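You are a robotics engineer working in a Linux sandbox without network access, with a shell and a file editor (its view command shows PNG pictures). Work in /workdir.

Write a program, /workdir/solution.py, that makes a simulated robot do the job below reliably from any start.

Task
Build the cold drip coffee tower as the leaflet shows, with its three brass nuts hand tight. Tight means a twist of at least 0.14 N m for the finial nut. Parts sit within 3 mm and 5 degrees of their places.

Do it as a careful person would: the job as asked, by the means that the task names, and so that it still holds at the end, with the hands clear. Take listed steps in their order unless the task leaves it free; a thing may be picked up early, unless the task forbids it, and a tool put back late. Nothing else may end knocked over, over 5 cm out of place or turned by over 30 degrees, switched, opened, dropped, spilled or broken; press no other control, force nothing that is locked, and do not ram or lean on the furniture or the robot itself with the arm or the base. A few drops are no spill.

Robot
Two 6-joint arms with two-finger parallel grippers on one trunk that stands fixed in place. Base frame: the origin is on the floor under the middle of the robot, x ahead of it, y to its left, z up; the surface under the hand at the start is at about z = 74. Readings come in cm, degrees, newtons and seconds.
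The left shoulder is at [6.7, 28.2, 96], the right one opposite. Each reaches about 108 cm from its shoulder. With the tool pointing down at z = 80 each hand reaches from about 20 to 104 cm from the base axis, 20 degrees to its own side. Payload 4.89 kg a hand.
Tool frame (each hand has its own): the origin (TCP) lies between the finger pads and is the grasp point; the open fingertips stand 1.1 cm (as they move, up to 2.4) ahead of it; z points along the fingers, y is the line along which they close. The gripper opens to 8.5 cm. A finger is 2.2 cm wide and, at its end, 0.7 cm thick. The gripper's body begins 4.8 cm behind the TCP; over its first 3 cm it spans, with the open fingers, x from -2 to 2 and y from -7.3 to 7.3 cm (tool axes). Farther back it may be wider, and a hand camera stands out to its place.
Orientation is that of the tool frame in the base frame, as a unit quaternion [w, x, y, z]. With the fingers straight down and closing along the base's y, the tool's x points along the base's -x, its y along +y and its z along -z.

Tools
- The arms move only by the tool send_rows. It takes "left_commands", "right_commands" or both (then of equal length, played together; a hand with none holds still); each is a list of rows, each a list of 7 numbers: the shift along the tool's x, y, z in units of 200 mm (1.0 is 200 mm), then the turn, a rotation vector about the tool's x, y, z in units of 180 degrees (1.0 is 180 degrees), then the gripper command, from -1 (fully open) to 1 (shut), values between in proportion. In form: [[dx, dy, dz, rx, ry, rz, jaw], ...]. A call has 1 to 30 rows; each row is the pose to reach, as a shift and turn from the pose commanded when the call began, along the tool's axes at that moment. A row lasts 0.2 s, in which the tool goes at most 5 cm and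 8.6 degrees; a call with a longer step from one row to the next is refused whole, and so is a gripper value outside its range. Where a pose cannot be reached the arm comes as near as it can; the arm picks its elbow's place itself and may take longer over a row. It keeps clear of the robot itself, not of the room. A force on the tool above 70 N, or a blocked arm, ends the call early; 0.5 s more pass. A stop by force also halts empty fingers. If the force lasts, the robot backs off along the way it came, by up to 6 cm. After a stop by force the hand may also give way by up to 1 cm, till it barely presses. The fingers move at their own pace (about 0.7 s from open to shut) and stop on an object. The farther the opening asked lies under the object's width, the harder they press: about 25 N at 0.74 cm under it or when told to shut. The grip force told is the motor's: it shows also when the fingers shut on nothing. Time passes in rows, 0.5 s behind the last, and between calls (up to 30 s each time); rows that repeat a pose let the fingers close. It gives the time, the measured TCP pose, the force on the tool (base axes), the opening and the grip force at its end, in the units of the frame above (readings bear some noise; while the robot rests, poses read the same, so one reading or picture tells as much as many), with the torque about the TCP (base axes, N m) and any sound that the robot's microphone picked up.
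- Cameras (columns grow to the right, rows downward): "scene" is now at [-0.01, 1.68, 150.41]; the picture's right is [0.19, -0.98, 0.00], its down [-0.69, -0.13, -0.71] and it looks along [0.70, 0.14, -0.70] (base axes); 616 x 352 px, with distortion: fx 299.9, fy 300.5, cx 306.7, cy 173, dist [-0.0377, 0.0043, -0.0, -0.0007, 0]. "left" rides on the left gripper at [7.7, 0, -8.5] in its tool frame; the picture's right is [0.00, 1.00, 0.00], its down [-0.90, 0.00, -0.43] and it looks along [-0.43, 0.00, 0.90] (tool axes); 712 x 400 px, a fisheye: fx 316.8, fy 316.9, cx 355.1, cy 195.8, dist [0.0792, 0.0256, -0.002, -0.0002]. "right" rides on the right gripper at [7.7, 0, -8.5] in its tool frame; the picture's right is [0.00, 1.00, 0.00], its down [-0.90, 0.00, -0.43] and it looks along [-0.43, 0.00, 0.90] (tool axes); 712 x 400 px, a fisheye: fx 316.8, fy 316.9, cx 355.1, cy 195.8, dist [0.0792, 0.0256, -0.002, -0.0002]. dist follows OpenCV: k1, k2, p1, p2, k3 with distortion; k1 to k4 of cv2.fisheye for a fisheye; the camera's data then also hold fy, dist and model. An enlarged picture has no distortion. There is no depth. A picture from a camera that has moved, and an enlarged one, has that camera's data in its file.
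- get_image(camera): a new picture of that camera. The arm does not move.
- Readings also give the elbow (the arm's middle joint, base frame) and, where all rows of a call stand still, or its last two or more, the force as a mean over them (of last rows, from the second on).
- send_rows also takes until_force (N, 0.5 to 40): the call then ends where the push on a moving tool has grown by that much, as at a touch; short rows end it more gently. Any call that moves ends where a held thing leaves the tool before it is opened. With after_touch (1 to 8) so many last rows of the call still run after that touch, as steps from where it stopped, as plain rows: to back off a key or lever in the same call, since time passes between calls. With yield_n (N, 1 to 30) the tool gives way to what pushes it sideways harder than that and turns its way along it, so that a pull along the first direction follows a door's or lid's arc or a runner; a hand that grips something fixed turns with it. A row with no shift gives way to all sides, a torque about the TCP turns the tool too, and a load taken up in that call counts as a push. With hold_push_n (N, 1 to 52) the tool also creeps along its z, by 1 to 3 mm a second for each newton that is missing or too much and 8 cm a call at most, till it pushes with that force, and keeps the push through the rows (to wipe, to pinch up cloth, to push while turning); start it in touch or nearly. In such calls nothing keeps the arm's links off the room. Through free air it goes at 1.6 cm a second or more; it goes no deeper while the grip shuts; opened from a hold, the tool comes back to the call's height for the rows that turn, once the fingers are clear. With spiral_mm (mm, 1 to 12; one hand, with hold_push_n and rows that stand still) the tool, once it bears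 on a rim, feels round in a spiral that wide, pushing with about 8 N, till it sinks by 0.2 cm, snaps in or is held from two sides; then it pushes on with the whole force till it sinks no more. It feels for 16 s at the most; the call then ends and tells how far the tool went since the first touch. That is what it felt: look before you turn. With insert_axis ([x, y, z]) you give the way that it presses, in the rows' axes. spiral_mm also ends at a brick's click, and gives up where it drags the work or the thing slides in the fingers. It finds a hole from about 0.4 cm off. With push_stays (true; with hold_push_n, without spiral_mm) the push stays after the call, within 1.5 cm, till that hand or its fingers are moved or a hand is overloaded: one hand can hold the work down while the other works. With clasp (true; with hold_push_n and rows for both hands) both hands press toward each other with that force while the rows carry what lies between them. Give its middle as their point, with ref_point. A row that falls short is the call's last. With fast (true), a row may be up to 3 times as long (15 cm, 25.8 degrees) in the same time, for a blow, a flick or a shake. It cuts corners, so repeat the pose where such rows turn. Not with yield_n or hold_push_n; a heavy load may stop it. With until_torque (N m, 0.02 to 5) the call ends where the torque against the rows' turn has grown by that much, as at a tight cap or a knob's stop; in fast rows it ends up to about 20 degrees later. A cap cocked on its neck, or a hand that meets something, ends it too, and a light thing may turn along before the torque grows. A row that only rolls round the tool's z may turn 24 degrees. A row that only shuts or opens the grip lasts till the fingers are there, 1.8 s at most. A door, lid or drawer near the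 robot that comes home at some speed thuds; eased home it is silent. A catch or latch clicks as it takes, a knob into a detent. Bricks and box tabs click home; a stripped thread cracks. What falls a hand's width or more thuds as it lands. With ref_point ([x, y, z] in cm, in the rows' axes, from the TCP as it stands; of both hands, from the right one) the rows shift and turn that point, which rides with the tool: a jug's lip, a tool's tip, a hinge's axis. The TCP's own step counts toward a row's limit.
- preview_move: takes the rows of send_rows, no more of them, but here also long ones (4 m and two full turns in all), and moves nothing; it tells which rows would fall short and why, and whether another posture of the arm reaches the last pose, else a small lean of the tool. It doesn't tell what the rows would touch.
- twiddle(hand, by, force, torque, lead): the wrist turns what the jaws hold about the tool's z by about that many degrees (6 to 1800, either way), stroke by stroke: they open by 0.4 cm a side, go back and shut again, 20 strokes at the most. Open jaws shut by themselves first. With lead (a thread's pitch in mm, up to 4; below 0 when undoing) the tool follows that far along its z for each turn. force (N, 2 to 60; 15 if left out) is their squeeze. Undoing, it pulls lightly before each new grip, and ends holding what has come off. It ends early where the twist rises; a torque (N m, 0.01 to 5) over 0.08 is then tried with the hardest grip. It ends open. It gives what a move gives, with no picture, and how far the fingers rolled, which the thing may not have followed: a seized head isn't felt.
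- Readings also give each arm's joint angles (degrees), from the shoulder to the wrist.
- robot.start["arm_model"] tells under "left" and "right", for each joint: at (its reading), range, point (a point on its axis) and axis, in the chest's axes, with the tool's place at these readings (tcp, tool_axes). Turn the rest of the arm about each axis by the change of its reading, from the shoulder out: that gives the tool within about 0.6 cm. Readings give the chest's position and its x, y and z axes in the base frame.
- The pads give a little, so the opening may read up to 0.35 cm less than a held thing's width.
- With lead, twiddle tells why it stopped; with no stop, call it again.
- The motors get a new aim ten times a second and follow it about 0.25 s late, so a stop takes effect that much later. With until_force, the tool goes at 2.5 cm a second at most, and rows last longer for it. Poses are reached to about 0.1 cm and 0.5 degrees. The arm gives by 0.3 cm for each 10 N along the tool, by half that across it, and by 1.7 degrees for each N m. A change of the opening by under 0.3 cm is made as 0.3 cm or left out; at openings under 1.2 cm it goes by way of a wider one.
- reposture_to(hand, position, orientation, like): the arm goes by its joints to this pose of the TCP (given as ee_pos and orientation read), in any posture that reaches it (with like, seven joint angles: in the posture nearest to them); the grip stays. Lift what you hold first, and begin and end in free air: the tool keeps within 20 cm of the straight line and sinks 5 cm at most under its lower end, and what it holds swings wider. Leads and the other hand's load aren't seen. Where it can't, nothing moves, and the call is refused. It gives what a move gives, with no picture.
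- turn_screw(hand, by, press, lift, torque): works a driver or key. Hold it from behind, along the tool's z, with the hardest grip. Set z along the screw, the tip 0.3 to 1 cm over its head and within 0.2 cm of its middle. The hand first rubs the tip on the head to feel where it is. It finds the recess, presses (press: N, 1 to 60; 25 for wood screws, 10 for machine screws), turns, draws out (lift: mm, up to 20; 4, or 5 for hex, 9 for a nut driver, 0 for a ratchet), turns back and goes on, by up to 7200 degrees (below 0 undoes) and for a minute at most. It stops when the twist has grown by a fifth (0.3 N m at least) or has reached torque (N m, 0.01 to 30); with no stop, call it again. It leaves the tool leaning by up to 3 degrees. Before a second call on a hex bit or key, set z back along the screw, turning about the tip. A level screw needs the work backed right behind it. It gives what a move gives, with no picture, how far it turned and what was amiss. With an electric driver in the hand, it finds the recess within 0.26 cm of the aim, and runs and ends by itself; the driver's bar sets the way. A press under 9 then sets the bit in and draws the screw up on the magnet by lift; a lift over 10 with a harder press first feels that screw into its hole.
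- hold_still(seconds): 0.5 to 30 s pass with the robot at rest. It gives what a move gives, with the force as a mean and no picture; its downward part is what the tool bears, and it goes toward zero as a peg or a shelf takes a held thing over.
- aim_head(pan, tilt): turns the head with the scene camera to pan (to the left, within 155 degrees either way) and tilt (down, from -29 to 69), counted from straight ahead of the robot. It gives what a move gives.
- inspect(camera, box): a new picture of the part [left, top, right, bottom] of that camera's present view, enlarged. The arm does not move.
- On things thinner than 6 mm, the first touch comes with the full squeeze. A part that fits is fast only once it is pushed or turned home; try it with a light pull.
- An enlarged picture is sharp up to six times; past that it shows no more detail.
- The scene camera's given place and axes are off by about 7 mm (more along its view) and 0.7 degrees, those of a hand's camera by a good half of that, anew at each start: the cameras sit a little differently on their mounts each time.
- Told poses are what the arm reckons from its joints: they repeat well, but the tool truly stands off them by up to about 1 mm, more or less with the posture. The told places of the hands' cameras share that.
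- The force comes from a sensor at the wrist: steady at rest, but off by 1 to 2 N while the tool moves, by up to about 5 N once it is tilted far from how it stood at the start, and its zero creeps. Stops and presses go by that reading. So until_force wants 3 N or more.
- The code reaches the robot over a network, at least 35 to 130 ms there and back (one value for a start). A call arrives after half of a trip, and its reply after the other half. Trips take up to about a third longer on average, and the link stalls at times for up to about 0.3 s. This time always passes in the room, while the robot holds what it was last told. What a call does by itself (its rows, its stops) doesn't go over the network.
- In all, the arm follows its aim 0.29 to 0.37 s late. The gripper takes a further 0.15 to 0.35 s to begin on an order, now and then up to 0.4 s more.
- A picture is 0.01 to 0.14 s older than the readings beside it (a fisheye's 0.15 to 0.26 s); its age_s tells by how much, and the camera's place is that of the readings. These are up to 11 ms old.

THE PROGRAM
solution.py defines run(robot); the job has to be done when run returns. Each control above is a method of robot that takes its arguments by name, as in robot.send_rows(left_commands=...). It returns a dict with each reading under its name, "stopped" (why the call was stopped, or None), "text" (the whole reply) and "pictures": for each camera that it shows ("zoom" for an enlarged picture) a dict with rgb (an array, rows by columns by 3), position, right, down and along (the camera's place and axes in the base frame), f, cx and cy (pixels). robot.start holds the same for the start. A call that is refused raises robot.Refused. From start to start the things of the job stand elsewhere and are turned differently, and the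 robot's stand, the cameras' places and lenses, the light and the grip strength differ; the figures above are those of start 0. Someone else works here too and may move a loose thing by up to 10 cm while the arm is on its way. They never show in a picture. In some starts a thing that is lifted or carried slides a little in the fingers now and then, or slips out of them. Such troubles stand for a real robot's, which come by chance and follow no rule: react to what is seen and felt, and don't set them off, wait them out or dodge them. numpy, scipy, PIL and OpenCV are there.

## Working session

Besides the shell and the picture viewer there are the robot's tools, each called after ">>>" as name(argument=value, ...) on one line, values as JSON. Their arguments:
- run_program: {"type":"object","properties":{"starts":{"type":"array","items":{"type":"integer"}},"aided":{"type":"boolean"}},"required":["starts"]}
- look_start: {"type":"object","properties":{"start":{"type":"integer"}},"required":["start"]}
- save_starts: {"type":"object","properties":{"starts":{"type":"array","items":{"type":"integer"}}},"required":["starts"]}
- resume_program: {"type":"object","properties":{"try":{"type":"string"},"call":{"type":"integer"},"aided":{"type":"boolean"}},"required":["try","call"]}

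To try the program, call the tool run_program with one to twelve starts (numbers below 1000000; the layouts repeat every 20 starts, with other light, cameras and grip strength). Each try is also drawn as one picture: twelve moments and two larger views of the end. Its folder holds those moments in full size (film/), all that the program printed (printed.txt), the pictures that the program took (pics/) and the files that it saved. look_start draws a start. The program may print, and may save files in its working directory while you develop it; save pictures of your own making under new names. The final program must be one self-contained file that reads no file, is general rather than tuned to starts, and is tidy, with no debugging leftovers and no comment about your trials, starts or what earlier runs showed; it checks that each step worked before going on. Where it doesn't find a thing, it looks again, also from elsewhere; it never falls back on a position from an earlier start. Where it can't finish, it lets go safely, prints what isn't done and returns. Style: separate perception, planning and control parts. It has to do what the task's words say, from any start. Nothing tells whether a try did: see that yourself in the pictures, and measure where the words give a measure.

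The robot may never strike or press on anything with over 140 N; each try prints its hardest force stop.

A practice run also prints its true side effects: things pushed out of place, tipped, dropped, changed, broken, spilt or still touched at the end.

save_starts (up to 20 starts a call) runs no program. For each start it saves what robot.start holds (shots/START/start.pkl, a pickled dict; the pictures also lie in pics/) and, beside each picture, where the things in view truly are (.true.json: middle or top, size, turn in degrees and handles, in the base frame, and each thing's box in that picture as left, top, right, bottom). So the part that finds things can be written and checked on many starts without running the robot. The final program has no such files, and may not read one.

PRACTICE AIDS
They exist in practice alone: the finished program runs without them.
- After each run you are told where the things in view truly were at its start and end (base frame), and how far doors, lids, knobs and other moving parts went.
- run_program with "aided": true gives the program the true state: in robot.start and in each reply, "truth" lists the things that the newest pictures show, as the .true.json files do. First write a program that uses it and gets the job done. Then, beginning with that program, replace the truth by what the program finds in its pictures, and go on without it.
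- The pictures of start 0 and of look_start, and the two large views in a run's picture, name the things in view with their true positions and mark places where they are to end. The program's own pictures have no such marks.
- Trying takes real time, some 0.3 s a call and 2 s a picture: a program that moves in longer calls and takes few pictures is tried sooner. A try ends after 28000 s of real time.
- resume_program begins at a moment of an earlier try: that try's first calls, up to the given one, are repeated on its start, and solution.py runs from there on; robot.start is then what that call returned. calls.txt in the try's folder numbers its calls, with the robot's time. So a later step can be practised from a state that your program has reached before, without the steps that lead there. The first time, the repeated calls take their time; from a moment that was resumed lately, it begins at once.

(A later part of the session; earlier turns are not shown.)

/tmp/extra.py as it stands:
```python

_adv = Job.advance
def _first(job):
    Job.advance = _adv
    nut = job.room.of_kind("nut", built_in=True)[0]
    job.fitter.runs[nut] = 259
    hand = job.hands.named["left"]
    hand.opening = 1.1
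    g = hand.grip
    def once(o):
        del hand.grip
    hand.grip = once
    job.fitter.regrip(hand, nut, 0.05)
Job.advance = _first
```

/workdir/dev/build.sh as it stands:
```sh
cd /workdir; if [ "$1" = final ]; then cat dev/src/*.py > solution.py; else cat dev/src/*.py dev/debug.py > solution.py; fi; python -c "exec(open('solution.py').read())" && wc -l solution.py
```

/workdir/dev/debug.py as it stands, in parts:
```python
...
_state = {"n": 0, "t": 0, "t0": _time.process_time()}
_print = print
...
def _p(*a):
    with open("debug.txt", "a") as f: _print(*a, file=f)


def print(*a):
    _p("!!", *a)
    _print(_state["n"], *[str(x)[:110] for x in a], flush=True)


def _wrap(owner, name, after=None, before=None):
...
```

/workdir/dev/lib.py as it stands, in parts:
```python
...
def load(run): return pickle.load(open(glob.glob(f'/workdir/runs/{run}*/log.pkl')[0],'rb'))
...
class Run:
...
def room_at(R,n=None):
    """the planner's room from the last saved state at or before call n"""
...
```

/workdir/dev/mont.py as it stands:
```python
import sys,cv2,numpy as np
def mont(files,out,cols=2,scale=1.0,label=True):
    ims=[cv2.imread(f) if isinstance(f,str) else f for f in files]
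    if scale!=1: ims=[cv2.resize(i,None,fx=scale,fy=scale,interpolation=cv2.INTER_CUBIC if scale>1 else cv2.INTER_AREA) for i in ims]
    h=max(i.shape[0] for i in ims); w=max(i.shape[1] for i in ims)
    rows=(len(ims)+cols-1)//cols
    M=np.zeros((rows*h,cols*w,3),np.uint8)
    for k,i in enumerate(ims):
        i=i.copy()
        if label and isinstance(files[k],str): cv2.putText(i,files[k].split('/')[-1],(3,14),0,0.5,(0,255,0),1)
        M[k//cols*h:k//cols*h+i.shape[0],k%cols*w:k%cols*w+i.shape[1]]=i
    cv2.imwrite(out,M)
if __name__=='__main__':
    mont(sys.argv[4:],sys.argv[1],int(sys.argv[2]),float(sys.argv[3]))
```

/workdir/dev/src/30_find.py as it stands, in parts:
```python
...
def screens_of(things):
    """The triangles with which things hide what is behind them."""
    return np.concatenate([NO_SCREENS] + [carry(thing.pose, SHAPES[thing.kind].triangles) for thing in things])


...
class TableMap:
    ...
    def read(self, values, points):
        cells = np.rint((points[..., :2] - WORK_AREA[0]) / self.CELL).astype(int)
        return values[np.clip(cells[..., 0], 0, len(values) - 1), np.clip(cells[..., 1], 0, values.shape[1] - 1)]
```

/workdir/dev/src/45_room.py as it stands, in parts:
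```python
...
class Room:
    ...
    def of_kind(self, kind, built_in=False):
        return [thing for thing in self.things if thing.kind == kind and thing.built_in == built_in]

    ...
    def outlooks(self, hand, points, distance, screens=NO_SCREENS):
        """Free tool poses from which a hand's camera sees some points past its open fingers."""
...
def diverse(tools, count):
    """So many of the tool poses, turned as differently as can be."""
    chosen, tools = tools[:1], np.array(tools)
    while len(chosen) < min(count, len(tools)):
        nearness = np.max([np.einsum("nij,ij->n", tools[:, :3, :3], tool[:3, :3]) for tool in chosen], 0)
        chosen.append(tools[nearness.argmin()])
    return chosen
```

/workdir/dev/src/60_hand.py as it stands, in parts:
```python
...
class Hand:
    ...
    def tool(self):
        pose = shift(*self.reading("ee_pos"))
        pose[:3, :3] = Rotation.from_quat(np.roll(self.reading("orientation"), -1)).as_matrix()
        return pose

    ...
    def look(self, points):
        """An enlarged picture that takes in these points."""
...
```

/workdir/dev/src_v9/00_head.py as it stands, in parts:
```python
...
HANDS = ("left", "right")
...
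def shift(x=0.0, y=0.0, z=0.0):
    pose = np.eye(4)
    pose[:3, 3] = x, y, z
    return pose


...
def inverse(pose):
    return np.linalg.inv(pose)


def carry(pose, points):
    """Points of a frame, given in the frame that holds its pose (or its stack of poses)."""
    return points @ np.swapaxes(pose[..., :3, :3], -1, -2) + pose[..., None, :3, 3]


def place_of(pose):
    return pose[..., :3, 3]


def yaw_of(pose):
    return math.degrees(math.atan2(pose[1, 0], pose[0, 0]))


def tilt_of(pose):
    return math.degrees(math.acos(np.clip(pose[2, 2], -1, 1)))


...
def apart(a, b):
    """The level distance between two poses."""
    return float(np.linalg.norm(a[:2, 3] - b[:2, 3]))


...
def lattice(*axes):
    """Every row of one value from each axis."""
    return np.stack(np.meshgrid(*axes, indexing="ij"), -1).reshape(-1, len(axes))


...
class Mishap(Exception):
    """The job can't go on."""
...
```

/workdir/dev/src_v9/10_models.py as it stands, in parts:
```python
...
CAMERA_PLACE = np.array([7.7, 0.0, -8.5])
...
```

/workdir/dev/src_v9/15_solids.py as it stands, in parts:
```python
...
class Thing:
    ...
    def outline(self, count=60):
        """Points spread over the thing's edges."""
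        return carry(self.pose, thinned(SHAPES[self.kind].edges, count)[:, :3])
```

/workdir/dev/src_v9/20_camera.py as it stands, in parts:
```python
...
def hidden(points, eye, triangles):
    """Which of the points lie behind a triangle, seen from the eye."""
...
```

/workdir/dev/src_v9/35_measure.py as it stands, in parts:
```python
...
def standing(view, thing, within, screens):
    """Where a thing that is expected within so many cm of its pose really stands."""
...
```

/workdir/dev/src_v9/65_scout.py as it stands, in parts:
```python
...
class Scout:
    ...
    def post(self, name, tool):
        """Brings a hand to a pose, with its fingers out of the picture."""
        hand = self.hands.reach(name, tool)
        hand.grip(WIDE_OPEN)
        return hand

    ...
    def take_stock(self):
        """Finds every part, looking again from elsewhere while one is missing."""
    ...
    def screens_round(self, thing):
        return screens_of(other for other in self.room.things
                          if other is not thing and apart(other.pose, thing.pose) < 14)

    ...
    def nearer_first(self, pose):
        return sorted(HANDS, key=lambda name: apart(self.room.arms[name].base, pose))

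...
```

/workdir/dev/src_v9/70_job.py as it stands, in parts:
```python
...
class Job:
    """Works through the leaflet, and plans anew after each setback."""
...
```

```bash
cd /workdir; for s in 89 91; do echo == $s; awk '/FIT studded/{p=1} /FIT valve/{p=0} p' runs/048_start$s/debug.txt | grep -v "feel#\|carry#\|held#" | cut -c1-190 | head -150 | grep -v "grip 1.10 -> 2.1" ; done | head -150; sed -n 120,200p dev/debug.py
```

```text
== 89
[287 t=764 cpu=57] FIT studded column right pitch 0 from [ 79.09 -24.69  75.  ] to [69.29  6.07 89.  ]
   see#290 studded column at [ 79.12 -24.64  75.  ] moved [0.03 0.05 0.  ] rot [0.   0.   0.02] score 0.88
   grip 0.90 -> 2.00 21N F [-0.6 -0.9  0.2]
   see#297 shelf* at [73.51 10.65 87.8 ] moved [ 0.01 -0.03  0.  ] rot [ 0.   -0.    0.09] score 0.80
   proud 0.04 side [-0.04 -0.02]
   see#304 studded column* at [69.29  6.13 89.  ] moved [-0.02  0.09  0.  ] rot [-0.   -0.   -0.21] score 0.81
[304 t=813 cpu=58] FIT studded column right pitch 15 from [ 77.82 -14.37  75.  ] to [71.62 16.61 89.  ]
   see#306 studded column at [ 77.67 -14.45  75.  ] moved [-0.15 -0.09 -0.  ] rot [ 0.   -0.    1.02] score 0.89
   grip 0.90 -> 2.00 20N F [-0.2 -0.6 -0.4]
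   see#313 shelf* at [73.52 10.63 87.8 ] moved [ 0.   -0.02 -0.  ] rot [-0.  -0.  -0.1] score 0.83
   proud 0.09 side [0.03 0.02]
   see#320 studded column* at [71.58 16.59 89.  ] moved [-0.05  0.   -0.  ] rot [-0.   -0.    0.39] score 0.85
[320 t=854 cpu=59] FIT studded column right pitch 15 from [ 78.46 -19.53  75.  ] to [79.62  9.28 89.  ]
   see#322 studded column at [ 78.37 -19.52  75.  ] moved [-0.08  0.01  0.  ] rot [-0.    0.    0.76] score 0.87
   grip 0.90 -> 2.00 21N F [-1.3  0.   0.1]
   see#329 shelf* at [73.47 10.7  87.8 ] moved [-0.05  0.07 -0.  ] rot [-0.    0.    0.05] score 0.96
   proud -0.09 side [-0.   -0.01]
   see#336 studded column* at [79.52  9.36 89.  ] moved [-0.05  0.   -0.  ] rot [-0.   -0.    0.19] score 0.87
[336 t=895 cpu=60] FIT shelf left pitch 0 from [69.58 39.91 75.37] to [73.47 10.7  99.  ]
   see#339 shelf* at [73.51 10.64 87.8 ] moved [ 0.04 -0.06  0.  ] rot [ 0.   -0.    0.06] score 0.98
   see#341 shelf at [69.59 39.88 75.4 ] moved [ 0.01 -0.03  0.02] rot [-0.05 -0.02  0.02] score 0.95
   grip 5.20 -> 6.22 20N F [-1.   0.2 -0.1]
   proud 0.03 side [-0.   -0.01]
   see#355 shelf at [73.49 10.63 99.03] moved [-0.02 -0.01  0.03] rot [ 0.18 -0.01  0.09] score 0.86
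[355 t=950 cpu=63] FIT nut left pitch 15 from [98.76 25.82 74.  ] to [ 71.58  16.58 100.77]
   see#357 nut at [98.73 25.74 74.  ] moved [-0.03 -0.08  0.  ] rot [-0. -0.  0.] score 1.00
   see#364 shelf* at [73.42 10.72 99.  ] moved [-0.07  0.09 -0.  ] rot [0.   0.   0.07] score 0.76
   proud 0.03 side [0.01 0.  ]
   see#371 nut* at [ 71.49  16.57 100.77] moved [-0.02 -0.1  -0.  ] rot [ 0. -0. -0.] score 0.94
[371 t=990] TIGHTEN [ 71.49  16.57 100.77]
   see#373 nut* at [ 71.56  16.58 100.77] moved [0.07 0.01 0.  ] rot [0. 0. 0.] score 0.95
   stroke#380 258 False at [ 71.54  16.57 103.22] F [-0.5  1.3 11.3] T [-0.06 -0.1   0.06]
   stroke#386 517 False at [ 71.63  16.58 103.21] F [-1.3  0.7 11.1] T [ 0.06 -0.13  0.04]
   stroke#392 776 False at [ 71.57  16.57 103.19] F [-1.2  0.5  9.5] T [ 0.06 -0.14  0.05]
   stroke#398 1035 False at [ 71.63  16.57 103.19] F [-0.9  1.3  9. ] T [-0.05 -0.05  0.02]
   stroke#404 1295 False at [ 71.59  16.57 102.98] F [-2.4  1.  11.5] T [-0.02 -0.08  0.05]
   stroke#410 1553 False at [ 71.58  16.58 103.18] F [-1.8  1.8  8.2] T [-0.16 -0.06  0.03]
   stroke#416 1812 False at [ 71.64  16.61 103.03] F [-1.1  0.1  8.8] T [ 0.07 -0.13  0.04]
   stroke#422 2071 False at [ 71.59  16.59 103.07] F [-1.2  1.7  8.8] T [-0.1  -0.02  0.05]
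   STOP 428 send_rows stopped in row 23 (left hand): the torque grew by the amount asked; the commanded pose is now the measured one
   stroke#428 2187 True at [ 71.55  16.59 103.03] F [-1.5  1.5  0.3] T [-0.16 -0.05 -0.06]
   STOP 433 twiddle the twist at the wrist rose to the torque asked for
   TEXT 433 fingers rolled: 36.0 | strokes: 2
   twist#433 True at [ 71.65  16.56 102.96] tilt 0.2 w 3.29
[435 t=1182 cpu=65] FIT nut left pitch 15 from [63.7  -3.94 74.  ] to [ 79.53   9.4  100.77]
   see#438 nut at [63.59 -3.97 74.  ] moved [-0.11 -0.03  0.  ] rot [-0. -0. -0.] score 0.99
   see#444 shelf* at [73.47 10.61 99.  ] moved [ 0.05 -0.11 -0.  ] rot [0.   0.   0.12] score 0.88
   proud -0.00 side [-0.04 -0.02]
   see#451 nut* at [ 79.56   9.32 100.77] moved [-0.02  0.01 -0.  ] rot [-0. -0.  0.] score 0.98
[451 t=1219] TIGHTEN [ 79.56   9.32 100.77]
   see#454 nut* at [ 79.64   9.28 100.77] moved [ 0.08 -0.04  0.  ] rot [ 0.  0. -0.] score 0.92
   stroke#461 259 False at [ 79.67   9.37 103.18] F [-0.2  0.5 10.1] T [-0.01  0.03  0.06]
   stroke#467 518 False at [ 79.69   9.28 103.13] F [-0.3  2.   8.5] T [-0.03  0.01  0.05]
   stroke#473 777 False at [ 79.58   9.32 103.06] F [-0.9  1.   9.6] T [-0.06 -0.04  0.05]
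   stroke#479 1035 False at [ 79.66   9.32 103.  ] F [-0.5  0.8  8.5] T [ 0.   -0.03  0.04]
   stroke#485 1294 False at [ 79.64   9.31 102.99] F [-0.7  0.2 10.9] T [ 0.04 -0.12  0.04]
   stroke#491 1553 False at [ 79.59   9.28 103.1 ] F [-1.1  0.7  9.4] T [-0.01 -0.06  0.03]
   stroke#497 1811 False at [ 79.65   9.33 102.98] F [-1.4  0.5  9.1] T [-0.06 -0.16  0.08]
   stroke#503 2070 False at [ 79.62   9.3  103.12] F [-1.5  0.7  9.4] T [-0.06 -0.26  0.05]
   STOP 509 send_rows stopped in row 26 (left hand): the torque grew by the amount asked; the commanded pose is now the measured one
   stroke#509 2201 True at [ 79.59   9.32 102.95] F [-1.1  0.4  0.2] T [ 0.02 -0.19 -0.08]
   STOP 514 twiddle the twist at the wrist rose to the torque asked for
   TEXT 514 fingers rolled: 19.0 | strokes: 2
   twist#514 True at [ 79.6    9.37 102.91] tilt 0.5 w 3.4
[516 t=1412 cpu=66] FIT nut right pitch 15 from [63.86 -9.64 74.  ] to [ 69.28   5.97 100.77]
   see#519 nut at [63.76 -9.71 74.  ] moved [-0.1  -0.07  0.  ] rot [ 0. -0. -0.] score 0.98
   see#525 shelf* at [73.44 10.65 99.  ] moved [-0.02  0.04 -0.  ] rot [-0.  -0.  -0.9] score 0.81
   proud -0.00 side [0.03 0.01]
   see#532 nut* at [ 69.23   6.05 100.77] moved [ 0.04 -0.03  0.  ] rot [ 0. -0.  0.] score 0.99
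[532 t=1454] TIGHTEN [ 69.23   6.05 100.77]
   see#535 nut* at [ 69.3    6.03 100.77] moved [ 0.07 -0.02  0.  ] rot [ 0.  0. -0.] score 0.93
   stroke#542 259 False at [ 69.3    6.02 103.07] F [-2.1  0.9  9.7] T [ 0.01 -0.03  0.04]
   stroke#548 518 False at [ 69.3    6.01 103.04] F [-1.3  1.  11.1] T [-0.01 -0.09  0.05]
   stroke#554 777 False at [ 69.32   6.02 102.93] F [-2.2  0.2 10.7] T [ 0.04 -0.1   0.04]
   stroke#560 1036 False at [ 69.27   6.02 103.04] F [-1.3  1.8  9.2] T [-0.14 -0.05  0.03]
   stroke#566 1295 False at [ 69.29   6.03 102.98] F [-1.6  1.1 11.8] T [-0.04  0.01  0.05]
   stroke#572 1554 False at [ 69.28   6.01 103.2 ] F [-1.8  0.6  8.7] T [ 0.05 -0.17  0.04]
   stroke#578 1813 False at [ 69.28   6.05 103.03] F [-2.6  0.7  8.8] T [ 0.04 -0.16  0.03]
   stroke#584 2071 False at [ 69.29   6.05 103.19] F [-1.6  0.2  8.7] T [ 0.08 -0.03  0.04]
   STOP 590 send_rows stopped in row 27 (left hand): the torque grew by the amount asked; the commanded pose is now the measured one
   stroke#590 2213 True at [ 69.27   6.02 103.05] F [-1.5  0.2 -0.3] T [ 0.01 -0.25 -0.07]
   STOP 595 twiddle the twist at the wrist rose to the torque asked for
   TEXT 595 fingers rolled: 30.0 | strokes: 2
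   twist#595 True at [ 69.28   6.05 102.93] tilt 0.2 w 3.4
== 91
[222 t=596 cpu=40] FIT studded column right pitch 0 from [ 81.09 -29.17  75.  ] to [72.17  5.33 89.  ]
   see#224 studded column at [ 81.07 -29.17  75.  ] moved [-0.02  0.    0.  ] rot [0.   0.   0.33] score 0.90
   grip 0.90 -> 2.00 22N F [0.8 0.2 0.8]
   see#231 shelf* at [75.05 10.9  87.8 ] moved [-0.01  0.03  0.  ] rot [ 0.   -0.    0.08] score 0.84
   proud 0.02 side [0.02 0.02]
   see#238 studded column* at [72.18  5.36 89.  ] moved [ 0.01  0.01 -0.  ] rot [ 0.    0.   -0.07] score 0.90
[238 t=640 cpu=41] FIT studded column right pitch 15 from [ 79.83 -24.13  75.  ] to [71.69 16.17 89.  ]
   see#241 studded column at [ 79.83 -24.09  75.  ] moved [-0.    0.03 -0.  ] rot [-0.    0.   -0.11] score 0.84
   grip 0.90 -> 2.00 24N F [-0.2  0.8  0.5]
   see#248 shelf* at [75.07 10.87 87.8 ] moved [ 0.02 -0.03 -0.  ] rot [ 0.    0.   -0.07] score 0.96
   proud -0.02 side [ 0.06 -0.02]
   see#255 studded column* at [71.79 16.13 89.  ] moved [ 0.07 -0.01 -0.  ] rot [ 0.    0.   -0.37] score 0.88
[255 t=687 cpu=42] FIT studded column left pitch 15 from [ 78.57 -19.08  75.  ] to [81.32 11.14 89.  ]
   see#259 studded column at [ 78.76 -19.07  75.  ] moved [0.19 0.01 0.  ] rot [ 0.    0.   -0.78] score 0.88
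   grip 0.90 -> 2.00 24N F [-0.2  0.1  1.2]
   see#266 shelf* at [75.14 10.92 87.8 ] moved [ 0.07  0.05 -0.  ] rot [ 0.   -0.   -0.16] score 0.86
   proud 0.03 side [-0.01 -0.02]
   see#273 studded column* at [81.38 11.17 89.  ] moved [-0.01 -0.   -0.  ] rot [ 0.   -0.   -0.26] score 0.87
[273 t=737 cpu=42] FIT shelf left pitch 0 from [73.74 32.11 75.33] to [75.14 10.92 99.  ]
   see#275 shelf* at [75.18 10.91 87.8 ] moved [ 0.03 -0.01 -0.  ] rot [ 0.  0. -0.] score 0.99
   see#278 shelf at [73.73 32.07 75.38] moved [-0.02 -0.03  0.05] rot [ 0.22 -0.35 -0.06] score 0.93
   grip 4.35 -> 5.40 23N F [-0.5  0.2  0.4]
   proud 0.02 side [ 0.03 -0.02]
   see#292 shelf at [75.18 10.95 98.99] moved [ 0.    0.03 -0.01] rot [ 0.13  0.07 -0.11] score 0.92
[292 t=789 cpu=45] FIT nut left pitch 15 from [60.9 22.9 74. ] to [ 71.85  16.24 100.77]
   see#294 nut at [60.9  22.98 74.  ] moved [-0.    0.08  0.  ] rot [ 0. -0.  0.] score 1.00
   see#300 shelf* at [75.2  10.94 99.  ] moved [ 0.02 -0.01 -0.  ] rot [ 0.   -0.    0.03] score 0.81
   proud -0.02 side [ 0.   -0.02]
   see#307 nut* at [ 71.88  16.2  100.77] moved [ 0.01 -0.02  0.  ] rot [-0. -0. -0.] score 0.97
[307 t=827] TIGHTEN [ 71.88  16.2  100.77]
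   see#310 nut* at [ 71.92  16.26 100.77] moved [0.04 0.05 0.  ] rot [ 0.  0. -0.] score 0.97
   grip 1.10 -> 2.20 24N F [-0.1  0.1  0.1]
   stroke#317 259 False at [ 71.91  16.22 103.26] F [-0.5 -1.1  9.1] T [0.03 0.02 0.03]
   stroke#323 518 False at [ 71.86  16.26 103.17] F [-0.5 -0.5  9.5] T [-0.08 -0.07  0.05]
   grip 1.10 -> 2.20 24N F [-0.6 -0.1 -0.9]
   stroke#329 776 False at [ 71.89  16.23 103.2 ] F [-1.  -1.   9.3] T [-0.01  0.    0.03]
   stroke#335 1035 False at [ 71.87  16.21 103.01] F [-0.9 -0.5  9.6] T [ 0.04 -0.02  0.02]
   grip 1.10 -> 2.20 24N F [-0.7  0.1 -0.7]
   stroke#341 1294 False at [ 71.87  16.2  103.16] F [-0.6 -0.3  9.4] T [0.01 0.   0.03]
   grip 1.10 -> 2.20 24N F [-0.9  0.5 -0.3]
   stroke#347 1553 False at [ 71.84  16.21 103.02] F [-1.1 -0.8  9.3] T [-0.07 -0.08  0.04]
   grip 1.10 -> 2.20 24N F [-0.3  0.7 -0.1]
   stroke#353 1811 False at [ 71.93  16.19 103.09] F [-1.2  1.  10. ] T [-0.1   0.    0.04]
   grip 1.10 -> 2.20 24N F [-0.6  0.2 -0.5]
   stroke#359 2070 False at [ 71.84  16.2  103.03] F [-0.8 -0.7  9.6] T [-0.01 -0.05  0.04]
   grip 1.10 -> 2.20 24N F [-0.5  0.2 -0.7]
   STOP 365 send_rows stopped in row 23 (left hand): the torque grew by the amount asked; the commanded pose is now the measured one
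   stroke#365 2187 True at [ 71.92  16.21 103.12] F [-1.2  0.   0.1] T [-0.03 -0.11 -0.04]
   grip 1.10 -> 2.20 23N F [-1.3  0.4  0.3]
   STOP 370 twiddle the twist at the wrist rose to the torque asked for
   TEXT 370 fingers rolled: 52.0 | strokes: 2
   twist#370 True at [ 71.9   16.25 102.96] tilt 0.4 w 3.4
[372 t=1018 cpu=47] FIT nut right pitch 15 from [ 65.8 -18.5  74. ] to [ 72.28   5.41 100.77]
   see#375 nut at [ 65.77 -18.51  74.  ] moved [-0.03 -0.01  0.  ] rot [ 0. -0. -0.] score 0.98
   grip 1.10 -> 2.20 24N F [ 0.4  0.9 -0.2]
   see#381 shelf* at [75.07 10.87 99.  ] moved [-0.13 -0.08  0.  ] rot [-0.    0.   -0.09] score 0.89
   proud 0.01 side [ 0.04 -0.01]
   see#388 nut* at [ 72.16   5.31 100.77] moved [ 0.02 -0.03 -0.  ] rot [ 0. -0.  0.] score 0.98
[388 t=1060] TIGHTEN [ 72.16   5.31 100.77]
   see#391 nut* at [ 72.29   5.41 100.77] moved [0.13 0.1  0.  ] rot [ 0.  0. -0.] score 0.98
   stroke#398 259 False at [ 72.28   5.38 103.25] F [-1.3 -0.3  7.8] T [-0.07 -0.15  0.04]
   grip 1.10 -> 2.20 24N F [-1.  -0.1 -0.4]
   stroke#404 518 False at [ 72.26   5.33 103.1 ] F [-0.4  0.4 10.4] T [-0.1  -0.05  0.04]
   stroke#410 776 False at [ 72.31   5.35 103.07] F [-1.8  0.  10.2] T [0.06 0.04 0.04]
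def _restore(job, blob):
    s = _pk.loads(_zl.decompress(blob))
    th = job.room.things = [Thing(*t, *([t[3]] if len(t) == 4 else [])) for t in s["things"]]
    job.room.back = s["back"]
    tm = job.room.table = TableMap.__new__(TableMap)
    vars(tm).update(s["table"])
    tm.points = place_of(pose_grid(*(np.arange(a, b, tm.CELL) for a, b in zip(*WORK_AREA)), TABLE_Z))
    tm.inside, tm.from_clutter = tm.distances(tm.top == 0), tm.distances(tm.clutter)
    job.stage_of = {th[i]: LEAFLET[k] for i, k in s["stage_of"].items()}
    job.lost = [th[i] for i in s["lost"]]
    for h in job.hands:
        _, h.opening, h.mount, h.camera, h.lens = s["hands"][h.name]
        h.lens["rgb"] = np.zeros(h.lens["rgb"], np.uint8)
        job.room.arms[h.name].base = s["bases"][h.name]


_G = globals()
_wrap(Hand, "zoom", _zoomed)
_wrap(Hand, "feel", _felt)
_wrap(Hand, "grip", _gripped)
_wrap(Hand, "follow", _followed)
_wrap(Hand, "twist", lambda r, h, *a: _p(f"   twist#{_state['n']} {r} at {place_of(h.tool)} tilt {180 - tilt_of(h.tool):.1f} w {h.width}"))
_wrap(Fitter, "stroke", lambda r, f, h, nut: _p(f"   stroke#{_state['n']} {f.runs[nut]:.0f} {r} at {place_of(h.tool)} F {h.reading('contact_force')} T {h.reading('ft_torque')}"))
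_wrap(Fitter, "peck", lambda r, f, h, seat, *a: _p(f"   peck {r:.2f} at {place_of(h.move.thing.pose)}"))
_wrap(_G, "tumbled", _tumbled, before=lambda *a: _state.update(tumbling=True))
_wrap(Fitter, "lower", lambda r, f, h, seat, *a: _p(f"   proud {r:.2f} side {(h.move.thing.pose - seat)[:2, 3]}"))
_wrap(Fitter, "tighten", before=lambda f, nut: _p(f"[{_state['n']} t={_state['t']:.0f}] TIGHTEN {place_of(nut.pose)}"))
_wrap(Scout, "find_again", before=lambda b, t, *a: _p(f"   search {t.kind} from {place_of(t.pose)}"))
_wrap(_G, "standing", _stood)
_wrap(_G, "strayed", _strayed)
_wrap(_G, "in_the_fingers", _held)
_wrap(_G, "camera_mount", _mounted)
_wrap(Fitter, "fit", before=_moving)
_wrap(Fitter, "park", before=_moving)
_wrap(Fitter, "draw", before=lambda b, move, leg: _p(f"[{_state['n']}] TOW from {place_of(leg[0])} to {place_of(leg[-1])}"))
_wrap(Job, "__init__", lambda r, b, robot: _state.update(b=b))
_wrap(Job, "advance", before=_save)
_wrap(Scout, "take_stock", lambda r, b: _p("stock", " ".join(f"{t.kind[:6]}{place_of(t.pose)[:2].round()}{t.score:.2f}" for t in b.room.things if "column" not in t.kind)))
_run = run


def run(robot):
    if _RESUME:
        n, start, blob = _pk.loads(_b64.b64decode(_RESUME))
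        _state["n"] = n
        for k, v in start.items(): robot.start.setdefault(k, v)
        for h in HANDS: robot.start.setdefault("pictures", {}).setdefault(h, start["pictures"][h])
        Scout.take_stock = lambda s: _restore(_state["b"], blob)
    try:
        _run(_Spy(robot))
    except Exception:
        _tb.print_exc()
    finally:
        _pk.dump(_LOG, open("log.pkl", "wb"))
```

```bash
cd /workdir && cat dev/mkresume.py; python - <<'E'
import json
d=json.load(open('/workdir/shots/0/pics/000_scene.true.json'))
for t in d['things'][:3]: print(t)
E
python dev/mkresume.py 48 89 -1 | tail -8;  python dev/mkresume.py 48 91 -1 | tail -8; awk '/FIT nut/{c++} c==3' runs/048_start91/debug.txt | grep -v "feel#\|carry#\|held#\|grip " | head -24 | cut -c1-170
```

```text
"""usage: mkresume.py RUN START N [extra.py]: builds solution.py that resumes from the saved state at call N"""
import sys,pickle,base64,subprocess
run,start,n=map(int,sys.argv[1:4])
log=pickle.load(open(f'/workdir/runs/{run:03d}_start{start}/log.pkl','rb'))
e=[e for e in log if e['what']=='state' and e['n']==n]
if not e: print([e['n'] for e in log if e['what']=='state']); sys.exit()
st=pickle.load(open('/workdir/shots/0/start.pkl','rb'))
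keep={k:st[k] for k in ('arm_model','chest axes','chest position')}
keep['pictures']={h:{k:v for k,v in st['pictures'][h].items() if k!='rgb'} for h in ('left','right')}
subprocess.run(['bash','/workdir/dev/build.sh'])
with open('/workdir/solution.py','a') as f:
    f.write('\n_RESUME = %r\n'%base64.b64encode(pickle.dumps((n,keep,e[0]['blob']))))
    for x in sys.argv[4:]: f.write(open(x).read())
{'name': 'tower foot', 'centre': [82.9, 18.0, 75.7], 'size': [16.0, 14.6, 3.5], 'yaw': -90.0, 'tilt': 0, 'foot_top_z': [74.0, 77.5], 'box': [277, 140, 326, 174]}
{'name': 'long column', 'centre': [78.9, -16.2, 82.2], 'size': [2.0, 2.0, 14.5], 'yaw': -84.0, 'tilt': 0, 'foot_top_z': [75.0, 89.5], 'box': [392, 144, 406, 179]}
{'name': 'studded column', 'centre': [72.9, -16.8, 81.2], 'size': [2.0, 2.0, 12.4], 'yaw': -84.0, 'tilt': 0, 'foot_top_z': [75.0, 87.4], 'box': [393, 162, 408, 192]}
[46, 64, 71, 84, 93, 102, 113, 124, 124, 139, 155, 172, 188, 203, 222, 238, 254, 269, 287, 304, 320, 336, 355, 371, 435, 451, 516, 532, 597, 614, 632, 648, 655, 668]
[48, 58, 58, 73, 88, 105, 122, 137, 157, 173, 188, 206, 222, 238, 255, 273, 292, 307, 372, 388, 453, 470, 535, 552, 568]
[453 t=1251 cpu=48] FIT nut right pitch 30 from [87.7  -1.24 74.  ] to [ 81.31  11.1  100.77]
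   see#457 nut at [87.73 -1.38 74.  ] moved [ 0.03 -0.14 -0.  ] rot [-0. -0.  0.] score 0.96
   see#463 shelf* at [75.06 10.77 99.  ] moved [-0.01 -0.1  -0.  ] rot [ 0.   -0.    0.64] score 0.70
   proud -0.06 side [ 0.07 -0.  ]
   see#470 nut* at [ 81.25  11.02 100.77] moved [-0.05 -0.05 -0.  ] rot [ 0. -0.  0.] score 0.91
[470 t=1294] TIGHTEN [ 81.25  11.02 100.77]
   see#473 nut* at [ 81.38  11.13 100.77] moved [0.12 0.11 0.  ] rot [0. 0. 0.] score 0.93
   stroke#480 258 False at [ 81.4   11.09 103.07] F [-1.3  0.4 10.5] T [-0.01 -0.02  0.06]
   stroke#486 518 False at [ 81.36  11.13 103.14] F [-1.3 -0.4 10.5] T [-0.11 -0.09  0.05]
   stroke#492 776 False at [ 81.39  11.14 103.16] F [-0.5  0.2  8.5] T [ 0.02 -0.06  0.05]
   stroke#498 1035 False at [ 81.4   11.07 103.1 ] F [-1.6  0.3 10.2] T [-0.04 -0.13  0.04]
   stroke#504 1294 False at [ 81.4   11.14 103.02] F [-1.2  0.7  8.8] T [-0.08 -0.09  0.05]
   stroke#510 1552 False at [ 81.41  11.12 103.01] F [-0.3  0.   9.1] T [ 0.   -0.07  0.05]
   stroke#516 1811 False at [ 81.4   11.13 102.81] F [-0.4  0.4  8.4] T [ 0.   -0.18  0.06]
   stroke#522 2070 False at [ 81.43  11.13 102.91] F [-1.   0.1  9.6] T [-0.04 -0.09  0.06]
   STOP 528 send_rows stopped in row 28 (left hand): the torque grew by the amount asked; the commanded pose is now the measured one
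   stroke#528 2210 True at [ 81.44  11.13 102.81] F [-1.1  1.4 -0.3] T [-0.09 -0.16 -0.05]
   STOP 533 twiddle the twist at the wrist rose to the torque asked for
   TEXT 533 fingers rolled: 29.0 | strokes: 2
   twist#533 True at [ 81.4   11.16 102.92] tilt 0.1 w 3.4
[535 t=1488 cpu=49] FIT valve right pitch 15 from [63.86 -8.3  74.  ] to [75.06 10.77 98.8 ]
   see#538 valve at [63.94 -8.33 74.  ] moved [ 0.08 -0.03 -0.  ] rot [-0.  0. -0.] score 0.84
   see#545 shelf* at [75.12 10.8  99.  ] moved [ 0.06  0.03 -0.  ] rot [ 0.   -0.   -0.25] score 0.89
   proud -0.01 side [ 0.01 -0.01]
```

```bash
cd /workdir && cat > dev/x_trace.py <<'E'

def _yaws(hand, tag):
    r = hand.robot.get_image(camera="scene")
    th = r.get("truth") or []
    if isinstance(th, dict): th = th["things"]
    foot = _state["b"].room.foot
    out = []
    for t in th:
        if "column" in t["name"] and np.hypot(*(np.array(t["centre"][:2]) - hand.tool[:2, 3])) < 3:
            out.append(f"{t['name'][:4]} {(t['yaw'] - yaw_of(foot.pose) + 45) % 90 - 45:.1f}")
    _print(_state["n"], tag, out, f"z {hand.tool[2, 3]:.2f}", flush=True)
_wrap(Hand, "roll", lambda r, h, angles, **k: _yaws(h, "pressed" if k else "wiggle"))
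_wrap(Hand, "twist", lambda r, h, *a: _yaws(h, "twist"))
_wrap(Fitter, "regrip", lambda r, f, h, *a: _yaws(h, "regrip"))
def _enough(*a): raise Mishap("enough")
_wrap(Fitter, "tighten", _enough)
Job.leave = lambda s: None
E
python dev/mkresume.py 48 89 532 dev/x_trace.py
```

```text
2717 solution.py
```

>>> resume_program(try="048_start89", call=532, aided=true)

```text
start 89: the program ran to its end; ended at 1650 s after 94 calls; force stops 0; side effects: none; picture: runs/049_start89/film.png
truly, at the start (base frame, cm): tower foot middle [86.7, 18.9, 75.7], turned -88.0 degrees; long column middle [83.7, -13.6, 82.2], turned -82.0 degrees; studded column middle [77.7, -14.4, 81.2], turned -82.0 degrees; long column middle [84.3, -18.8, 82.2], turned -82.0 degrees; studded column middle [78.4, -19.6, 81.2], turned -82.0 degrees; long column middle [85.0, -23.9, 82.2], turned -82.0 degrees; studded column middle [79.1, -24.7, 81.2], turned -82.0 degrees; tower shelf middle [69.3, 38.4, 76.0], turned 170.0 degrees; tower shelf middle [87.9, 38.9, 76.0], turned -90.0 degrees; carafe middle [85.3, 56.9, 78.0], turned -32.0 degrees; carafe funnel middle [95.4, 51.8, 75.0], turned -76.0 degrees; filter holder middle [70.0, 57.3, 75.5], turned -178.0 degrees; filter disc middle [68.8, 7.0, 75.1], turned 171.0 degrees; amber grounds barrel middle [94.7, -5.8, 76.9], turned 56.0 degrees; drip spreader middle [65.2, -25.3, 74.8], turned -1.0 degrees; drip valve middle [81.1, -3.3, 75.7], turned 180.0 degrees
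truly, at the end (base frame, cm): tower foot middle [74.4, 10.4, 75.7], turned -102.0 degrees; long column middle [71.6, 16.6, 83.2], turned -103.0 degrees; studded column middle [71.6, 16.6, 95.2], turned -102.0 degrees; long column middle [79.6, 9.3, 83.2], turned -102.0 degrees; studded column middle [79.6, 9.3, 95.2], turned -102.0 degrees; long column middle [69.3, 6.0, 83.2], turned 75.0 degrees; studded column middle [69.3, 6.1, 95.2], turned 73.0 degrees; tower shelf middle [75.0, 10.3, 99.6], turned -103.0 degrees; tower shelf middle [75.0, 10.3, 88.4], turned -102.0 degrees; carafe middle [73.5, 10.6, 80.0], turned -64.0 degrees; carafe funnel middle [73.6, 10.6, 84.1], turned -129.0 degrees; filter holder middle [73.5, 10.7, 89.0], turned 139.0 degrees; filter disc middle [73.4, 10.6, 90.5], turned 168.0 degrees; amber grounds barrel middle [73.4, 10.7, 92.7], turned 73.0 degrees; drip spreader middle [73.5, 10.7, 95.7], turned 26.0 degrees; drip valve middle [81.1, -3.3, 75.7], turned 180.0 degrees
541 regrip ['long 0.3', 'stud 0.3'] z 103.32
543 wiggle ['long -3.7', 'stud -2.7'] z 103.32
545 pressed ['long -3.7', 'stud -3.7'] z 102.99
550 regrip ['long -3.7', 'stud -3.7'] z 103.39
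552 wiggle ['long -3.7', 'stud 0.3'] z 103.38
554 pressed ['long -3.7', 'stud -0.7'] z 103.24
559 regrip ['long -3.7', 'stud -0.7'] z 103.38
561 wiggle ['long -3.7', 'stud -2.7'] z 103.38
563 pressed ['long -3.7', 'stud -3.7'] z 103.11
568 regrip ['long -3.7', 'stud -3.7'] z 103.40
570 wiggle ['long -3.7', 'stud -2.7'] z 103.40
572 pressed ['long -3.7', 'stud -3.7'] z 103.19
577 regrip ['long -3.7', 'stud -3.7'] z 103.36
579 wiggle ['long -3.7', 'stud 0.3'] z 103.35
581 pressed ['long -3.7', 'stud 0.3'] z 103.05
586 regrip ['long -3.7', 'stud 0.3'] z 103.39
588 wiggle ['long -3.7', 'stud -2.7'] z 103.39
590 pressed ['long -2.7', 'stud -2.7'] z 103.18
595 regrip ['long -2.7', 'stud -3.7'] z 103.36
597 wiggle ['long -3.7', 'stud -2.7'] z 103.36
599 pressed ['long -3.7', 'stud -2.7'] z 103.00
604 regrip ['long -2.7', 'stud -3.7'] z 103.36
606 wiggle ['long -3.7', 'stud -3.7'] z 103.36
608 pressed ['long -3.7', 'stud -3.7'] z 103.12
613 regrip ['long -3.7', 'stud -3.7'] z 103.39
615 wiggle ['long -3.7', 'stud -4.7'] z 103.38
617 pressed ['long -2.7', 'stud -4.7'] z 103.07
622 regrip ['long -2.7', 'stud -4.7'] z 102.92
624 twist ['long -2.7', 'stud -4.7'] z 102.92
626 Stopped: enough
626 Not done: valve, water glass, lid
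```

```bash
cd /workdir && cat > dev/x_side.py <<'E'

def _collect(job):
    job.scout.take_stock()
    room, scout = job.room, job.scout
    for column in room.of_kind("studded column", built_in=True):
        screens = scout.screens_round(column)
        for name in scout.nearer_first(column.pose):
            tools = room.outlooks(name, column.outline(), 24, screens)
            _print(place_of(column.pose), name, len(tools))
            for tool in diverse(tools[::-1], 4) if tools else []:
                try:
                    view = scout.post(name, tool).look(column.outline())
                except Setback as s:
                    _print(s); continue
                standing(view, column, 0.35, screens)
Job.build = _collect
Job.leave = lambda s: None
E
for s in 89 91 82 85 80; do r=48; [ $s -lt 84 ] && r=47; echo $s $(grep "FIT valve" runs/0${r}_start$s/debug.txt | cut -c1-20); done; python dev/mkresume.py 48 89 597 dev/x_side.py
```

```text
89 [597 t=1649 cpu=67]
91 [535 t=1488 cpu=49]
82 [542 t=1506 cpu=41]
85 [566 t=1542 cpu=54]
80 [677 t=1898 cpu=70]
2717 solution.py
```

>>> resume_program(try="048_start89", call=597)

```text
start 89: the program ran to its end; ended at 1649 s after 0 calls; force stops 0; side effects: none; picture: runs/050_start89/film.png
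truly, at the start (base frame, cm): tower foot middle [86.7, 18.9, 75.7], turned -88.0 degrees; long column middle [83.7, -13.6, 82.2], turned -82.0 degrees; studded column middle [77.7, -14.4, 81.2], turned -82.0 degrees; long column middle [84.3, -18.8, 82.2], turned -82.0 degrees; studded column middle [78.4, -19.6, 81.2], turned -82.0 degrees; long column middle [85.0, -23.9, 82.2], turned -82.0 degrees; studded column middle [79.1, -24.7, 81.2], turned -82.0 degrees; tower shelf middle [69.3, 38.4, 76.0], turned 170.0 degrees; tower shelf middle [87.9, 38.9, 76.0], turned -90.0 degrees; carafe middle [85.3, 56.9, 78.0], turned -32.0 degrees; carafe funnel middle [95.4, 51.8, 75.0], turned -76.0 degrees; filter holder middle [70.0, 57.3, 75.5], turned -178.0 degrees; filter disc middle [68.8, 7.0, 75.1], turned 171.0 degrees; amber grounds barrel middle [94.7, -5.8, 76.9], turned 56.0 degrees; drip spreader middle [65.2, -25.3, 74.8], turned -1.0 degrees; drip valve middle [81.1, -3.3, 75.7], turned 180.0 degrees
truly, at the end (base frame, cm): tower foot middle [74.4, 10.4, 75.7], turned -102.0 degrees; long column middle [71.6, 16.6, 83.3], turned -103.0 degrees; studded column middle [71.6, 16.6, 95.2], turned -102.0 degrees; long column middle [79.6, 9.3, 83.2], turned -101.0 degrees; studded column middle [79.6, 9.3, 95.2], turned -102.0 degrees; long column middle [69.3, 6.0, 83.2], turned 74.0 degrees; studded column middle [69.3, 6.0, 95.2], turned 71.0 degrees; tower shelf middle [75.0, 10.3, 99.6], turned -103.0 degrees; tower shelf middle [75.0, 10.3, 88.4], turned -103.0 degrees; carafe middle [73.5, 10.6, 80.0], turned -64.0 degrees; carafe funnel middle [73.6, 10.6, 84.1], turned -129.0 degrees; filter holder middle [73.5, 10.6, 89.0], turned 139.0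 degrees; amber grounds barrel middle [73.4, 10.7, 92.7], turned 73.0 degrees; drip spreader middle [73.5, 10.7, 95.7], turned 25.0 degrees; drip valve middle [81.1, -3.3, 75.7], turned 180.0 degrees; water flask middle [105.2, 7.7, 78.5], turned -111.0 degrees
[71.58 16.59 89.  ] left 0
[71.58 16.59 89.  ] right 0
[79.52  9.36 89.  ] left 0
[79.52  9.36 89.  ] right 0
[69.29  6.13 89.  ] left 0
[69.29  6.13 89.  ] right 0
597 Not done: valve, water glass, lid
```

```bash
cd /workdir; grep "see#" runs/050_start89/debug.txt | cut -c1-150; python dev/mkresume.py 48 91 535 dev/x_side.py
```

```text
2717 solution.py
```

>>> resume_program(try="048_start91", call=535)

```text
start 91: the program ran to its end; ended at 1488 s after 0 calls; force stops 0; side effects: none; picture: runs/051_start91/film.png
truly, at the start (base frame, cm): tower foot middle [77.2, 13.3, 75.7], turned 157.0 degrees; long column middle [84.5, -17.7, 82.2], turned -76.0 degrees; studded column middle [78.7, -19.1, 81.2], turned -76.0 degrees; long column middle [85.8, -22.7, 82.2], turned -76.0 degrees; studded column middle [79.9, -24.2, 81.2], turned -76.0 degrees; long column middle [87.0, -27.8, 82.2], turned -76.0 degrees; studded column middle [81.1, -29.2, 81.2], turned -76.0 degrees; tower shelf middle [73.3, 33.5, 76.0], turned 14.0 degrees; tower shelf middle [94.7, 33.0, 76.0], turned -86.0 degrees; carafe middle [85.8, 52.5, 78.0], turned 169.0 degrees; carafe funnel middle [64.3, 48.2, 75.0], turned -87.0 degrees; filter holder middle [73.0, 49.2, 75.5], turned -147.0 degrees; filter disc middle [92.6, 9.0, 75.1], turned 0.0 degrees; amber grounds barrel middle [99.7, -19.1, 76.9], turned 36.0 degrees; drip spreader middle [66.7, -25.7, 74.8], turned 161.0 degrees; drip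 valve middle [64.0, -8.3, 75.7], turned -129.0 degrees
truly, at the end (base frame, cm): tower foot middle [74.7, 10.0, 75.7], turned 152.0 degrees; long column middle [81.4, 11.1, 83.2], turned -31.0 degrees; studded column middle [81.4, 11.1, 95.2], turned -124.0 degrees; long column middle [71.9, 16.1, 83.2], turned -28.0 degrees; studded column middle [71.9, 16.1, 95.2], turned 63.0 degrees; long column middle [72.3, 5.3, 83.2], turned 60.0 degrees; studded column middle [72.3, 5.3, 95.2], turned 59.0 degrees; tower shelf middle [74.5, 9.5, 99.6], turned 152.0 degrees; tower shelf middle [74.4, 9.5, 88.4], turned 152.0 degrees; carafe middle [75.2, 10.9, 80.0], turned 131.0 degrees; carafe funnel middle [75.2, 10.9, 84.1], turned -125.0 degrees; filter holder middle [75.1, 10.9, 89.0], turned -166.0 degrees; filter disc middle [75.1, 10.9, 90.5], turned 22.0 degrees; amber grounds barrel middle [75.0, 10.9, 92.7], turned 58.0 degrees; drip spreader middle [75.0, 10.9, 95.7], turned 174.0 degrees; drip valve middle [64.0, -8.3, 75.7], turned -129.0 degrees
[81.38 11.17 89.  ] left 0
[81.38 11.17 89.  ] right 0
[71.79 16.13 89.  ] left 0
[71.79 16.13 89.  ] right 0
[72.18  5.36 89.  ] left 0
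[72.18  5.36 89.  ] right 0
535 Not done: valve, water glass, lid
```

```bash
cd /workdir; grep "see#" runs/051_start91/debug.txt | cut -c1-150
```

```text
(no output)
```

```bash
cd /workdir && cat > /tmp/t.py <<'E'
exec(open('/workdir/dev/lib.py').read())
for run,s,n in ((48,89,597),(48,91,535),(48,90,None),(47,82,542),(47,78,None),(48,84,None)):
    R=Run(run,s)
    if n is None:
        import re
        n=int(re.search(r'\[(\d+) [^\]]*\] FIT valve',open(R.dir+'/debug.txt').read()).group(1))
    room=room_at(R,n); room=room[0] if isinstance(room,tuple) else room
    for c in room.of_kind('studded column',built_in=True):
        screens=screens_of(o for o in room.things if o is not c and apart(o.pose,c.pose)<14)
        pts=carry(c.pose,lattice([-1,1],[-1,1],[0.1,3,6]))
        out=[]
        for h in HANDS:
            for d in (24,):
                T=room.outlooks(h,pts,d,screens)
                out.append(h[0]+' '+' '.join(f"{180-tilt_of(t):.0f}/{hidden(pts,place_of(t@shift(*CAMERA_PLACE)),screens).mean():.1f}" for t in T if 180-tilt_of(t)>20))
        print(s,place_of(c.pose).round(),out)
E
python /tmp/t.py
```

```text
89 [72. 17. 89.] ['l 28/0.0 28/0.1 28/0.1 28/0.0 28/0.0 28/0.1 28/0.0 45/0.0 45/0.1 45/0.0 45/0.1 45/0.1', 'r 28/0.0 28/0.1 28/0.0 45/0.0 45/0.1']
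89 [80.  9. 89.] ['l 28/0.4', 'r 45/0.1']
89 [69.  6. 89.] ['l 28/0.0 28/0.1 28/0.0 28/0.0 28/0.1 28/0.0 45/0.0 45/0.1 45/0.0 45/0.1', 'r 28/0.0 28/0.1 28/0.0 28/0.0 28/0.1 28/0.1 28/0.0 45/0.0 45/0.1 45/0.0 45/0.0 45/0.1 45/0.1']
91 [81. 11. 89.] ['l 28/0.0 28/0.2 45/0.1', 'r 28/0.2 45/0.1']
91 [72. 16. 89.] ['l 28/0.0 28/0.2 28/0.1 28/0.0 28/0.0 28/0.0 28/0.0 45/0.1 45/0.1 45/0.0 45/0.1 45/0.1 45/0.0', 'r 28/0.0 28/0.2 28/0.0 45/0.1 45/0.1 45/0.0']
91 [72.  5. 89.] ['l 28/0.2 28/0.1 28/0.0 28/0.0 45/0.1 45/0.1 45/0.0 45/0.0', 'r 28/0.2 28/0.1 28/0.0 28/0.0 28/0.2 45/0.1 45/0.1 45/0.0 45/0.1 45/0.1 45/0.0']
90 [70.  1. 89.] ['l 28/0.0 28/0.0 28/0.2 28/0.2 28/0.0 45/0.0 45/0.1 45/0.1 45/0.1 45/0.1 45/0.1', 'r 28/0.0 28/0.0 28/0.2 28/0.2 28/0.0 45/0.0 45/0.1 45/0.1 45/0.0 45/0.1 45/0.1']
90 [79.  7. 89.] ['l 28/0.1 28/0.0 28/0.0 28/0.2 45/0.0 45/0.1 45/0.1', 'r 28/0.2 45/0.1']
90 [79. -3. 89.] ['l 28/0.2 45/0.1', 'r 28/0.2 28/0.0 28/0.0 45/0.1 45/0.1 45/0.0']
82 [79.  5. 89.] ['l 28/0.4', 'r 28/0.4 45/0.1']
82 [71. 12. 89.] ['l 28/0.0 28/0.1 28/0.1 28/0.0 28/0.0 28/0.1 28/0.0 45/0.1 45/0.0 45/0.0 45/0.1 45/0.0', 'r 28/0.0 28/0.1 28/0.0 45/0.1 45/0.0']
82 [68.  2. 89.] ['l 28/0.0 28/0.1 28/0.0 28/0.0 28/0.1 28/0.0 45/0.1 45/0.1 45/0.0 45/0.0', 'r 28/0.0 28/0.1 28/0.0 28/0.0 28/0.1 28/0.1 28/0.0 45/0.1 45/0.1 45/0.0 45/0.0 45/0.1 45/0.0']
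78 [79. -4. 89.] ['l 45/0.0', 'r 28/0.2 45/0.2']
78 [70.  3. 89.] ['l 28/0.0 28/0.1 28/0.3 28/0.0 28/0.0 28/0.1 28/0.0 45/0.0 45/0.1 45/0.1 45/0.0 45/0.1 45/0.1', 'r 28/0.0 28/0.1 28/0.3 28/0.1 28/0.0 45/0.0 45/0.1 45/0.1 45/0.1']
78 [69. -8. 89.] ['l 28/0.0 28/0.1 28/0.0 28/0.1 28/0.0 45/0.0 45/0.1 45/0.1', 'r 28/0.0 28/0.1 28/0.0 28/0.0 28/0.1 28/0.3 28/0.1 28/0.0 45/0.0 45/0.1 45/0.1 45/0.0 45/0.1 45/0.1']
84 [75. 14. 89.] ['l 45/0.1', 'r 45/0.1']
84 [64. 11. 89.] ['l 28/0.0 28/0.1 28/0.0 28/0.0 28/0.1 28/0.1 28/0.0 45/0.0 45/0.1 45/0.0 45/0.0 45/0.0', 'r 28/0.0 28/0.1 28/0.0 28/0.0 28/0.1 28/0.1 28/0.0 45/0.0 45/0.1 45/0.0 45/0.0 45/0.1 45/0.0']
84 [67. 22. 89.] ['l 28/0.0 28/0.1 28/0.1 28/0.0 28/0.0 28/0.1 28/0.0 45/0.0 45/0.0 45/0.0 45/0.1 45/0.1', 'r 28/0.0 28/0.1 28/0.0 45/0.0 45/0.1']
```

```bash
cd /workdir && cat > dev/x_side.py <<'E'

def _collect(job):
    job.scout.take_stock()
    room, scout = job.room, job.scout
    for name in HANDS:
        for column in room.of_kind("studded column", built_in=True):
            screens = scout.screens_round(column)
            pts = carry(column.pose, lattice([-1, 1], [-1, 1], [0.1, 3, 6]))
            tools = [t for t in room.outlooks(name, pts, 24, screens) if tilt_of(t) < 160]
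            for tool in diverse(tools[::-1], 4) if tools else []:
                try:
                    view = scout.post(name, tool).look(column.outline())
                except Setback as s:
                    _print(s); continue
                _p(name, f"pitch {180 - tilt_of(tool):.0f} yaw {(yaw_of(inverse(column.pose) @ shift(*view.eye) @ np.eye(4)) * 0 + math.degrees(math.atan2(*carry(inverse(column.pose), view.eye[None])[0][1::-1]))) % 90:.0f}")
                standing(view, column, 0.35, screens)
Job.build = _collect
Job.leave = lambda s: None
E
python dev/mkresume.py 48 91 535 dev/x_side.py
```

```text
2717 solution.py
```

>>> resume_program(try="048_start91", call=535)

```text
start 91: the program ran to its end; ended at 1634 s after 70 calls; force stops 0; side effects: none; picture: runs/052_start91/film.png
truly, at the start (base frame, cm): tower foot middle [77.2, 13.3, 75.7], turned 157.0 degrees; long column middle [84.5, -17.7, 82.2], turned -76.0 degrees; studded column middle [78.7, -19.1, 81.2], turned -76.0 degrees; long column middle [85.8, -22.7, 82.2], turned -76.0 degrees; studded column middle [79.9, -24.2, 81.2], turned -76.0 degrees; long column middle [87.0, -27.8, 82.2], turned -76.0 degrees; studded column middle [81.1, -29.2, 81.2], turned -76.0 degrees; tower shelf middle [73.3, 33.5, 76.0], turned 14.0 degrees; tower shelf middle [94.7, 33.0, 76.0], turned -86.0 degrees; carafe middle [85.8, 52.5, 78.0], turned 169.0 degrees; carafe funnel middle [64.3, 48.2, 75.0], turned -87.0 degrees; filter holder middle [73.0, 49.2, 75.5], turned -147.0 degrees; filter disc middle [92.6, 9.0, 75.1], turned 0.0 degrees; amber grounds barrel middle [99.7, -19.1, 76.9], turned 36.0 degrees; drip spreader middle [66.7, -25.7, 74.8], turned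 161.0 degrees; drip valve middle [64.0, -8.3, 75.7], turned -129.0 degrees
truly, at the end (base frame, cm): tower foot middle [74.7, 10.0, 75.7], turned 152.0 degrees; long column middle [81.4, 11.1, 83.2], turned -31.0 degrees; studded column middle [81.4, 11.1, 95.2], turned -124.0 degrees; long column middle [71.9, 16.1, 83.2], turned -28.0 degrees; studded column middle [71.9, 16.1, 95.2], turned 63.0 degrees; long column middle [72.3, 5.3, 83.2], turned 60.0 degrees; studded column middle [72.3, 5.3, 95.2], turned 59.0 degrees; tower shelf middle [74.5, 9.5, 99.6], turned 152.0 degrees; tower shelf middle [74.4, 9.5, 88.4], turned 152.0 degrees; carafe middle [75.2, 10.9, 80.0], turned 131.0 degrees; filter holder middle [75.1, 10.9, 89.0], turned -166.0 degrees; amber grounds barrel middle [75.0, 10.9, 92.7], turned 58.0 degrees; drip spreader middle [75.0, 10.9, 95.7], turned 174.0 degrees; drip valve middle [64.0, -8.3, 75.7], turned -129.0 degrees; water flask middle [99.6, -1.0, 78.5], turned -63.0 degrees; flask stopper middle [79.5, -6.2, 75.4], turned 51.0 degrees
605 Not done: valve, water glass, lid
```

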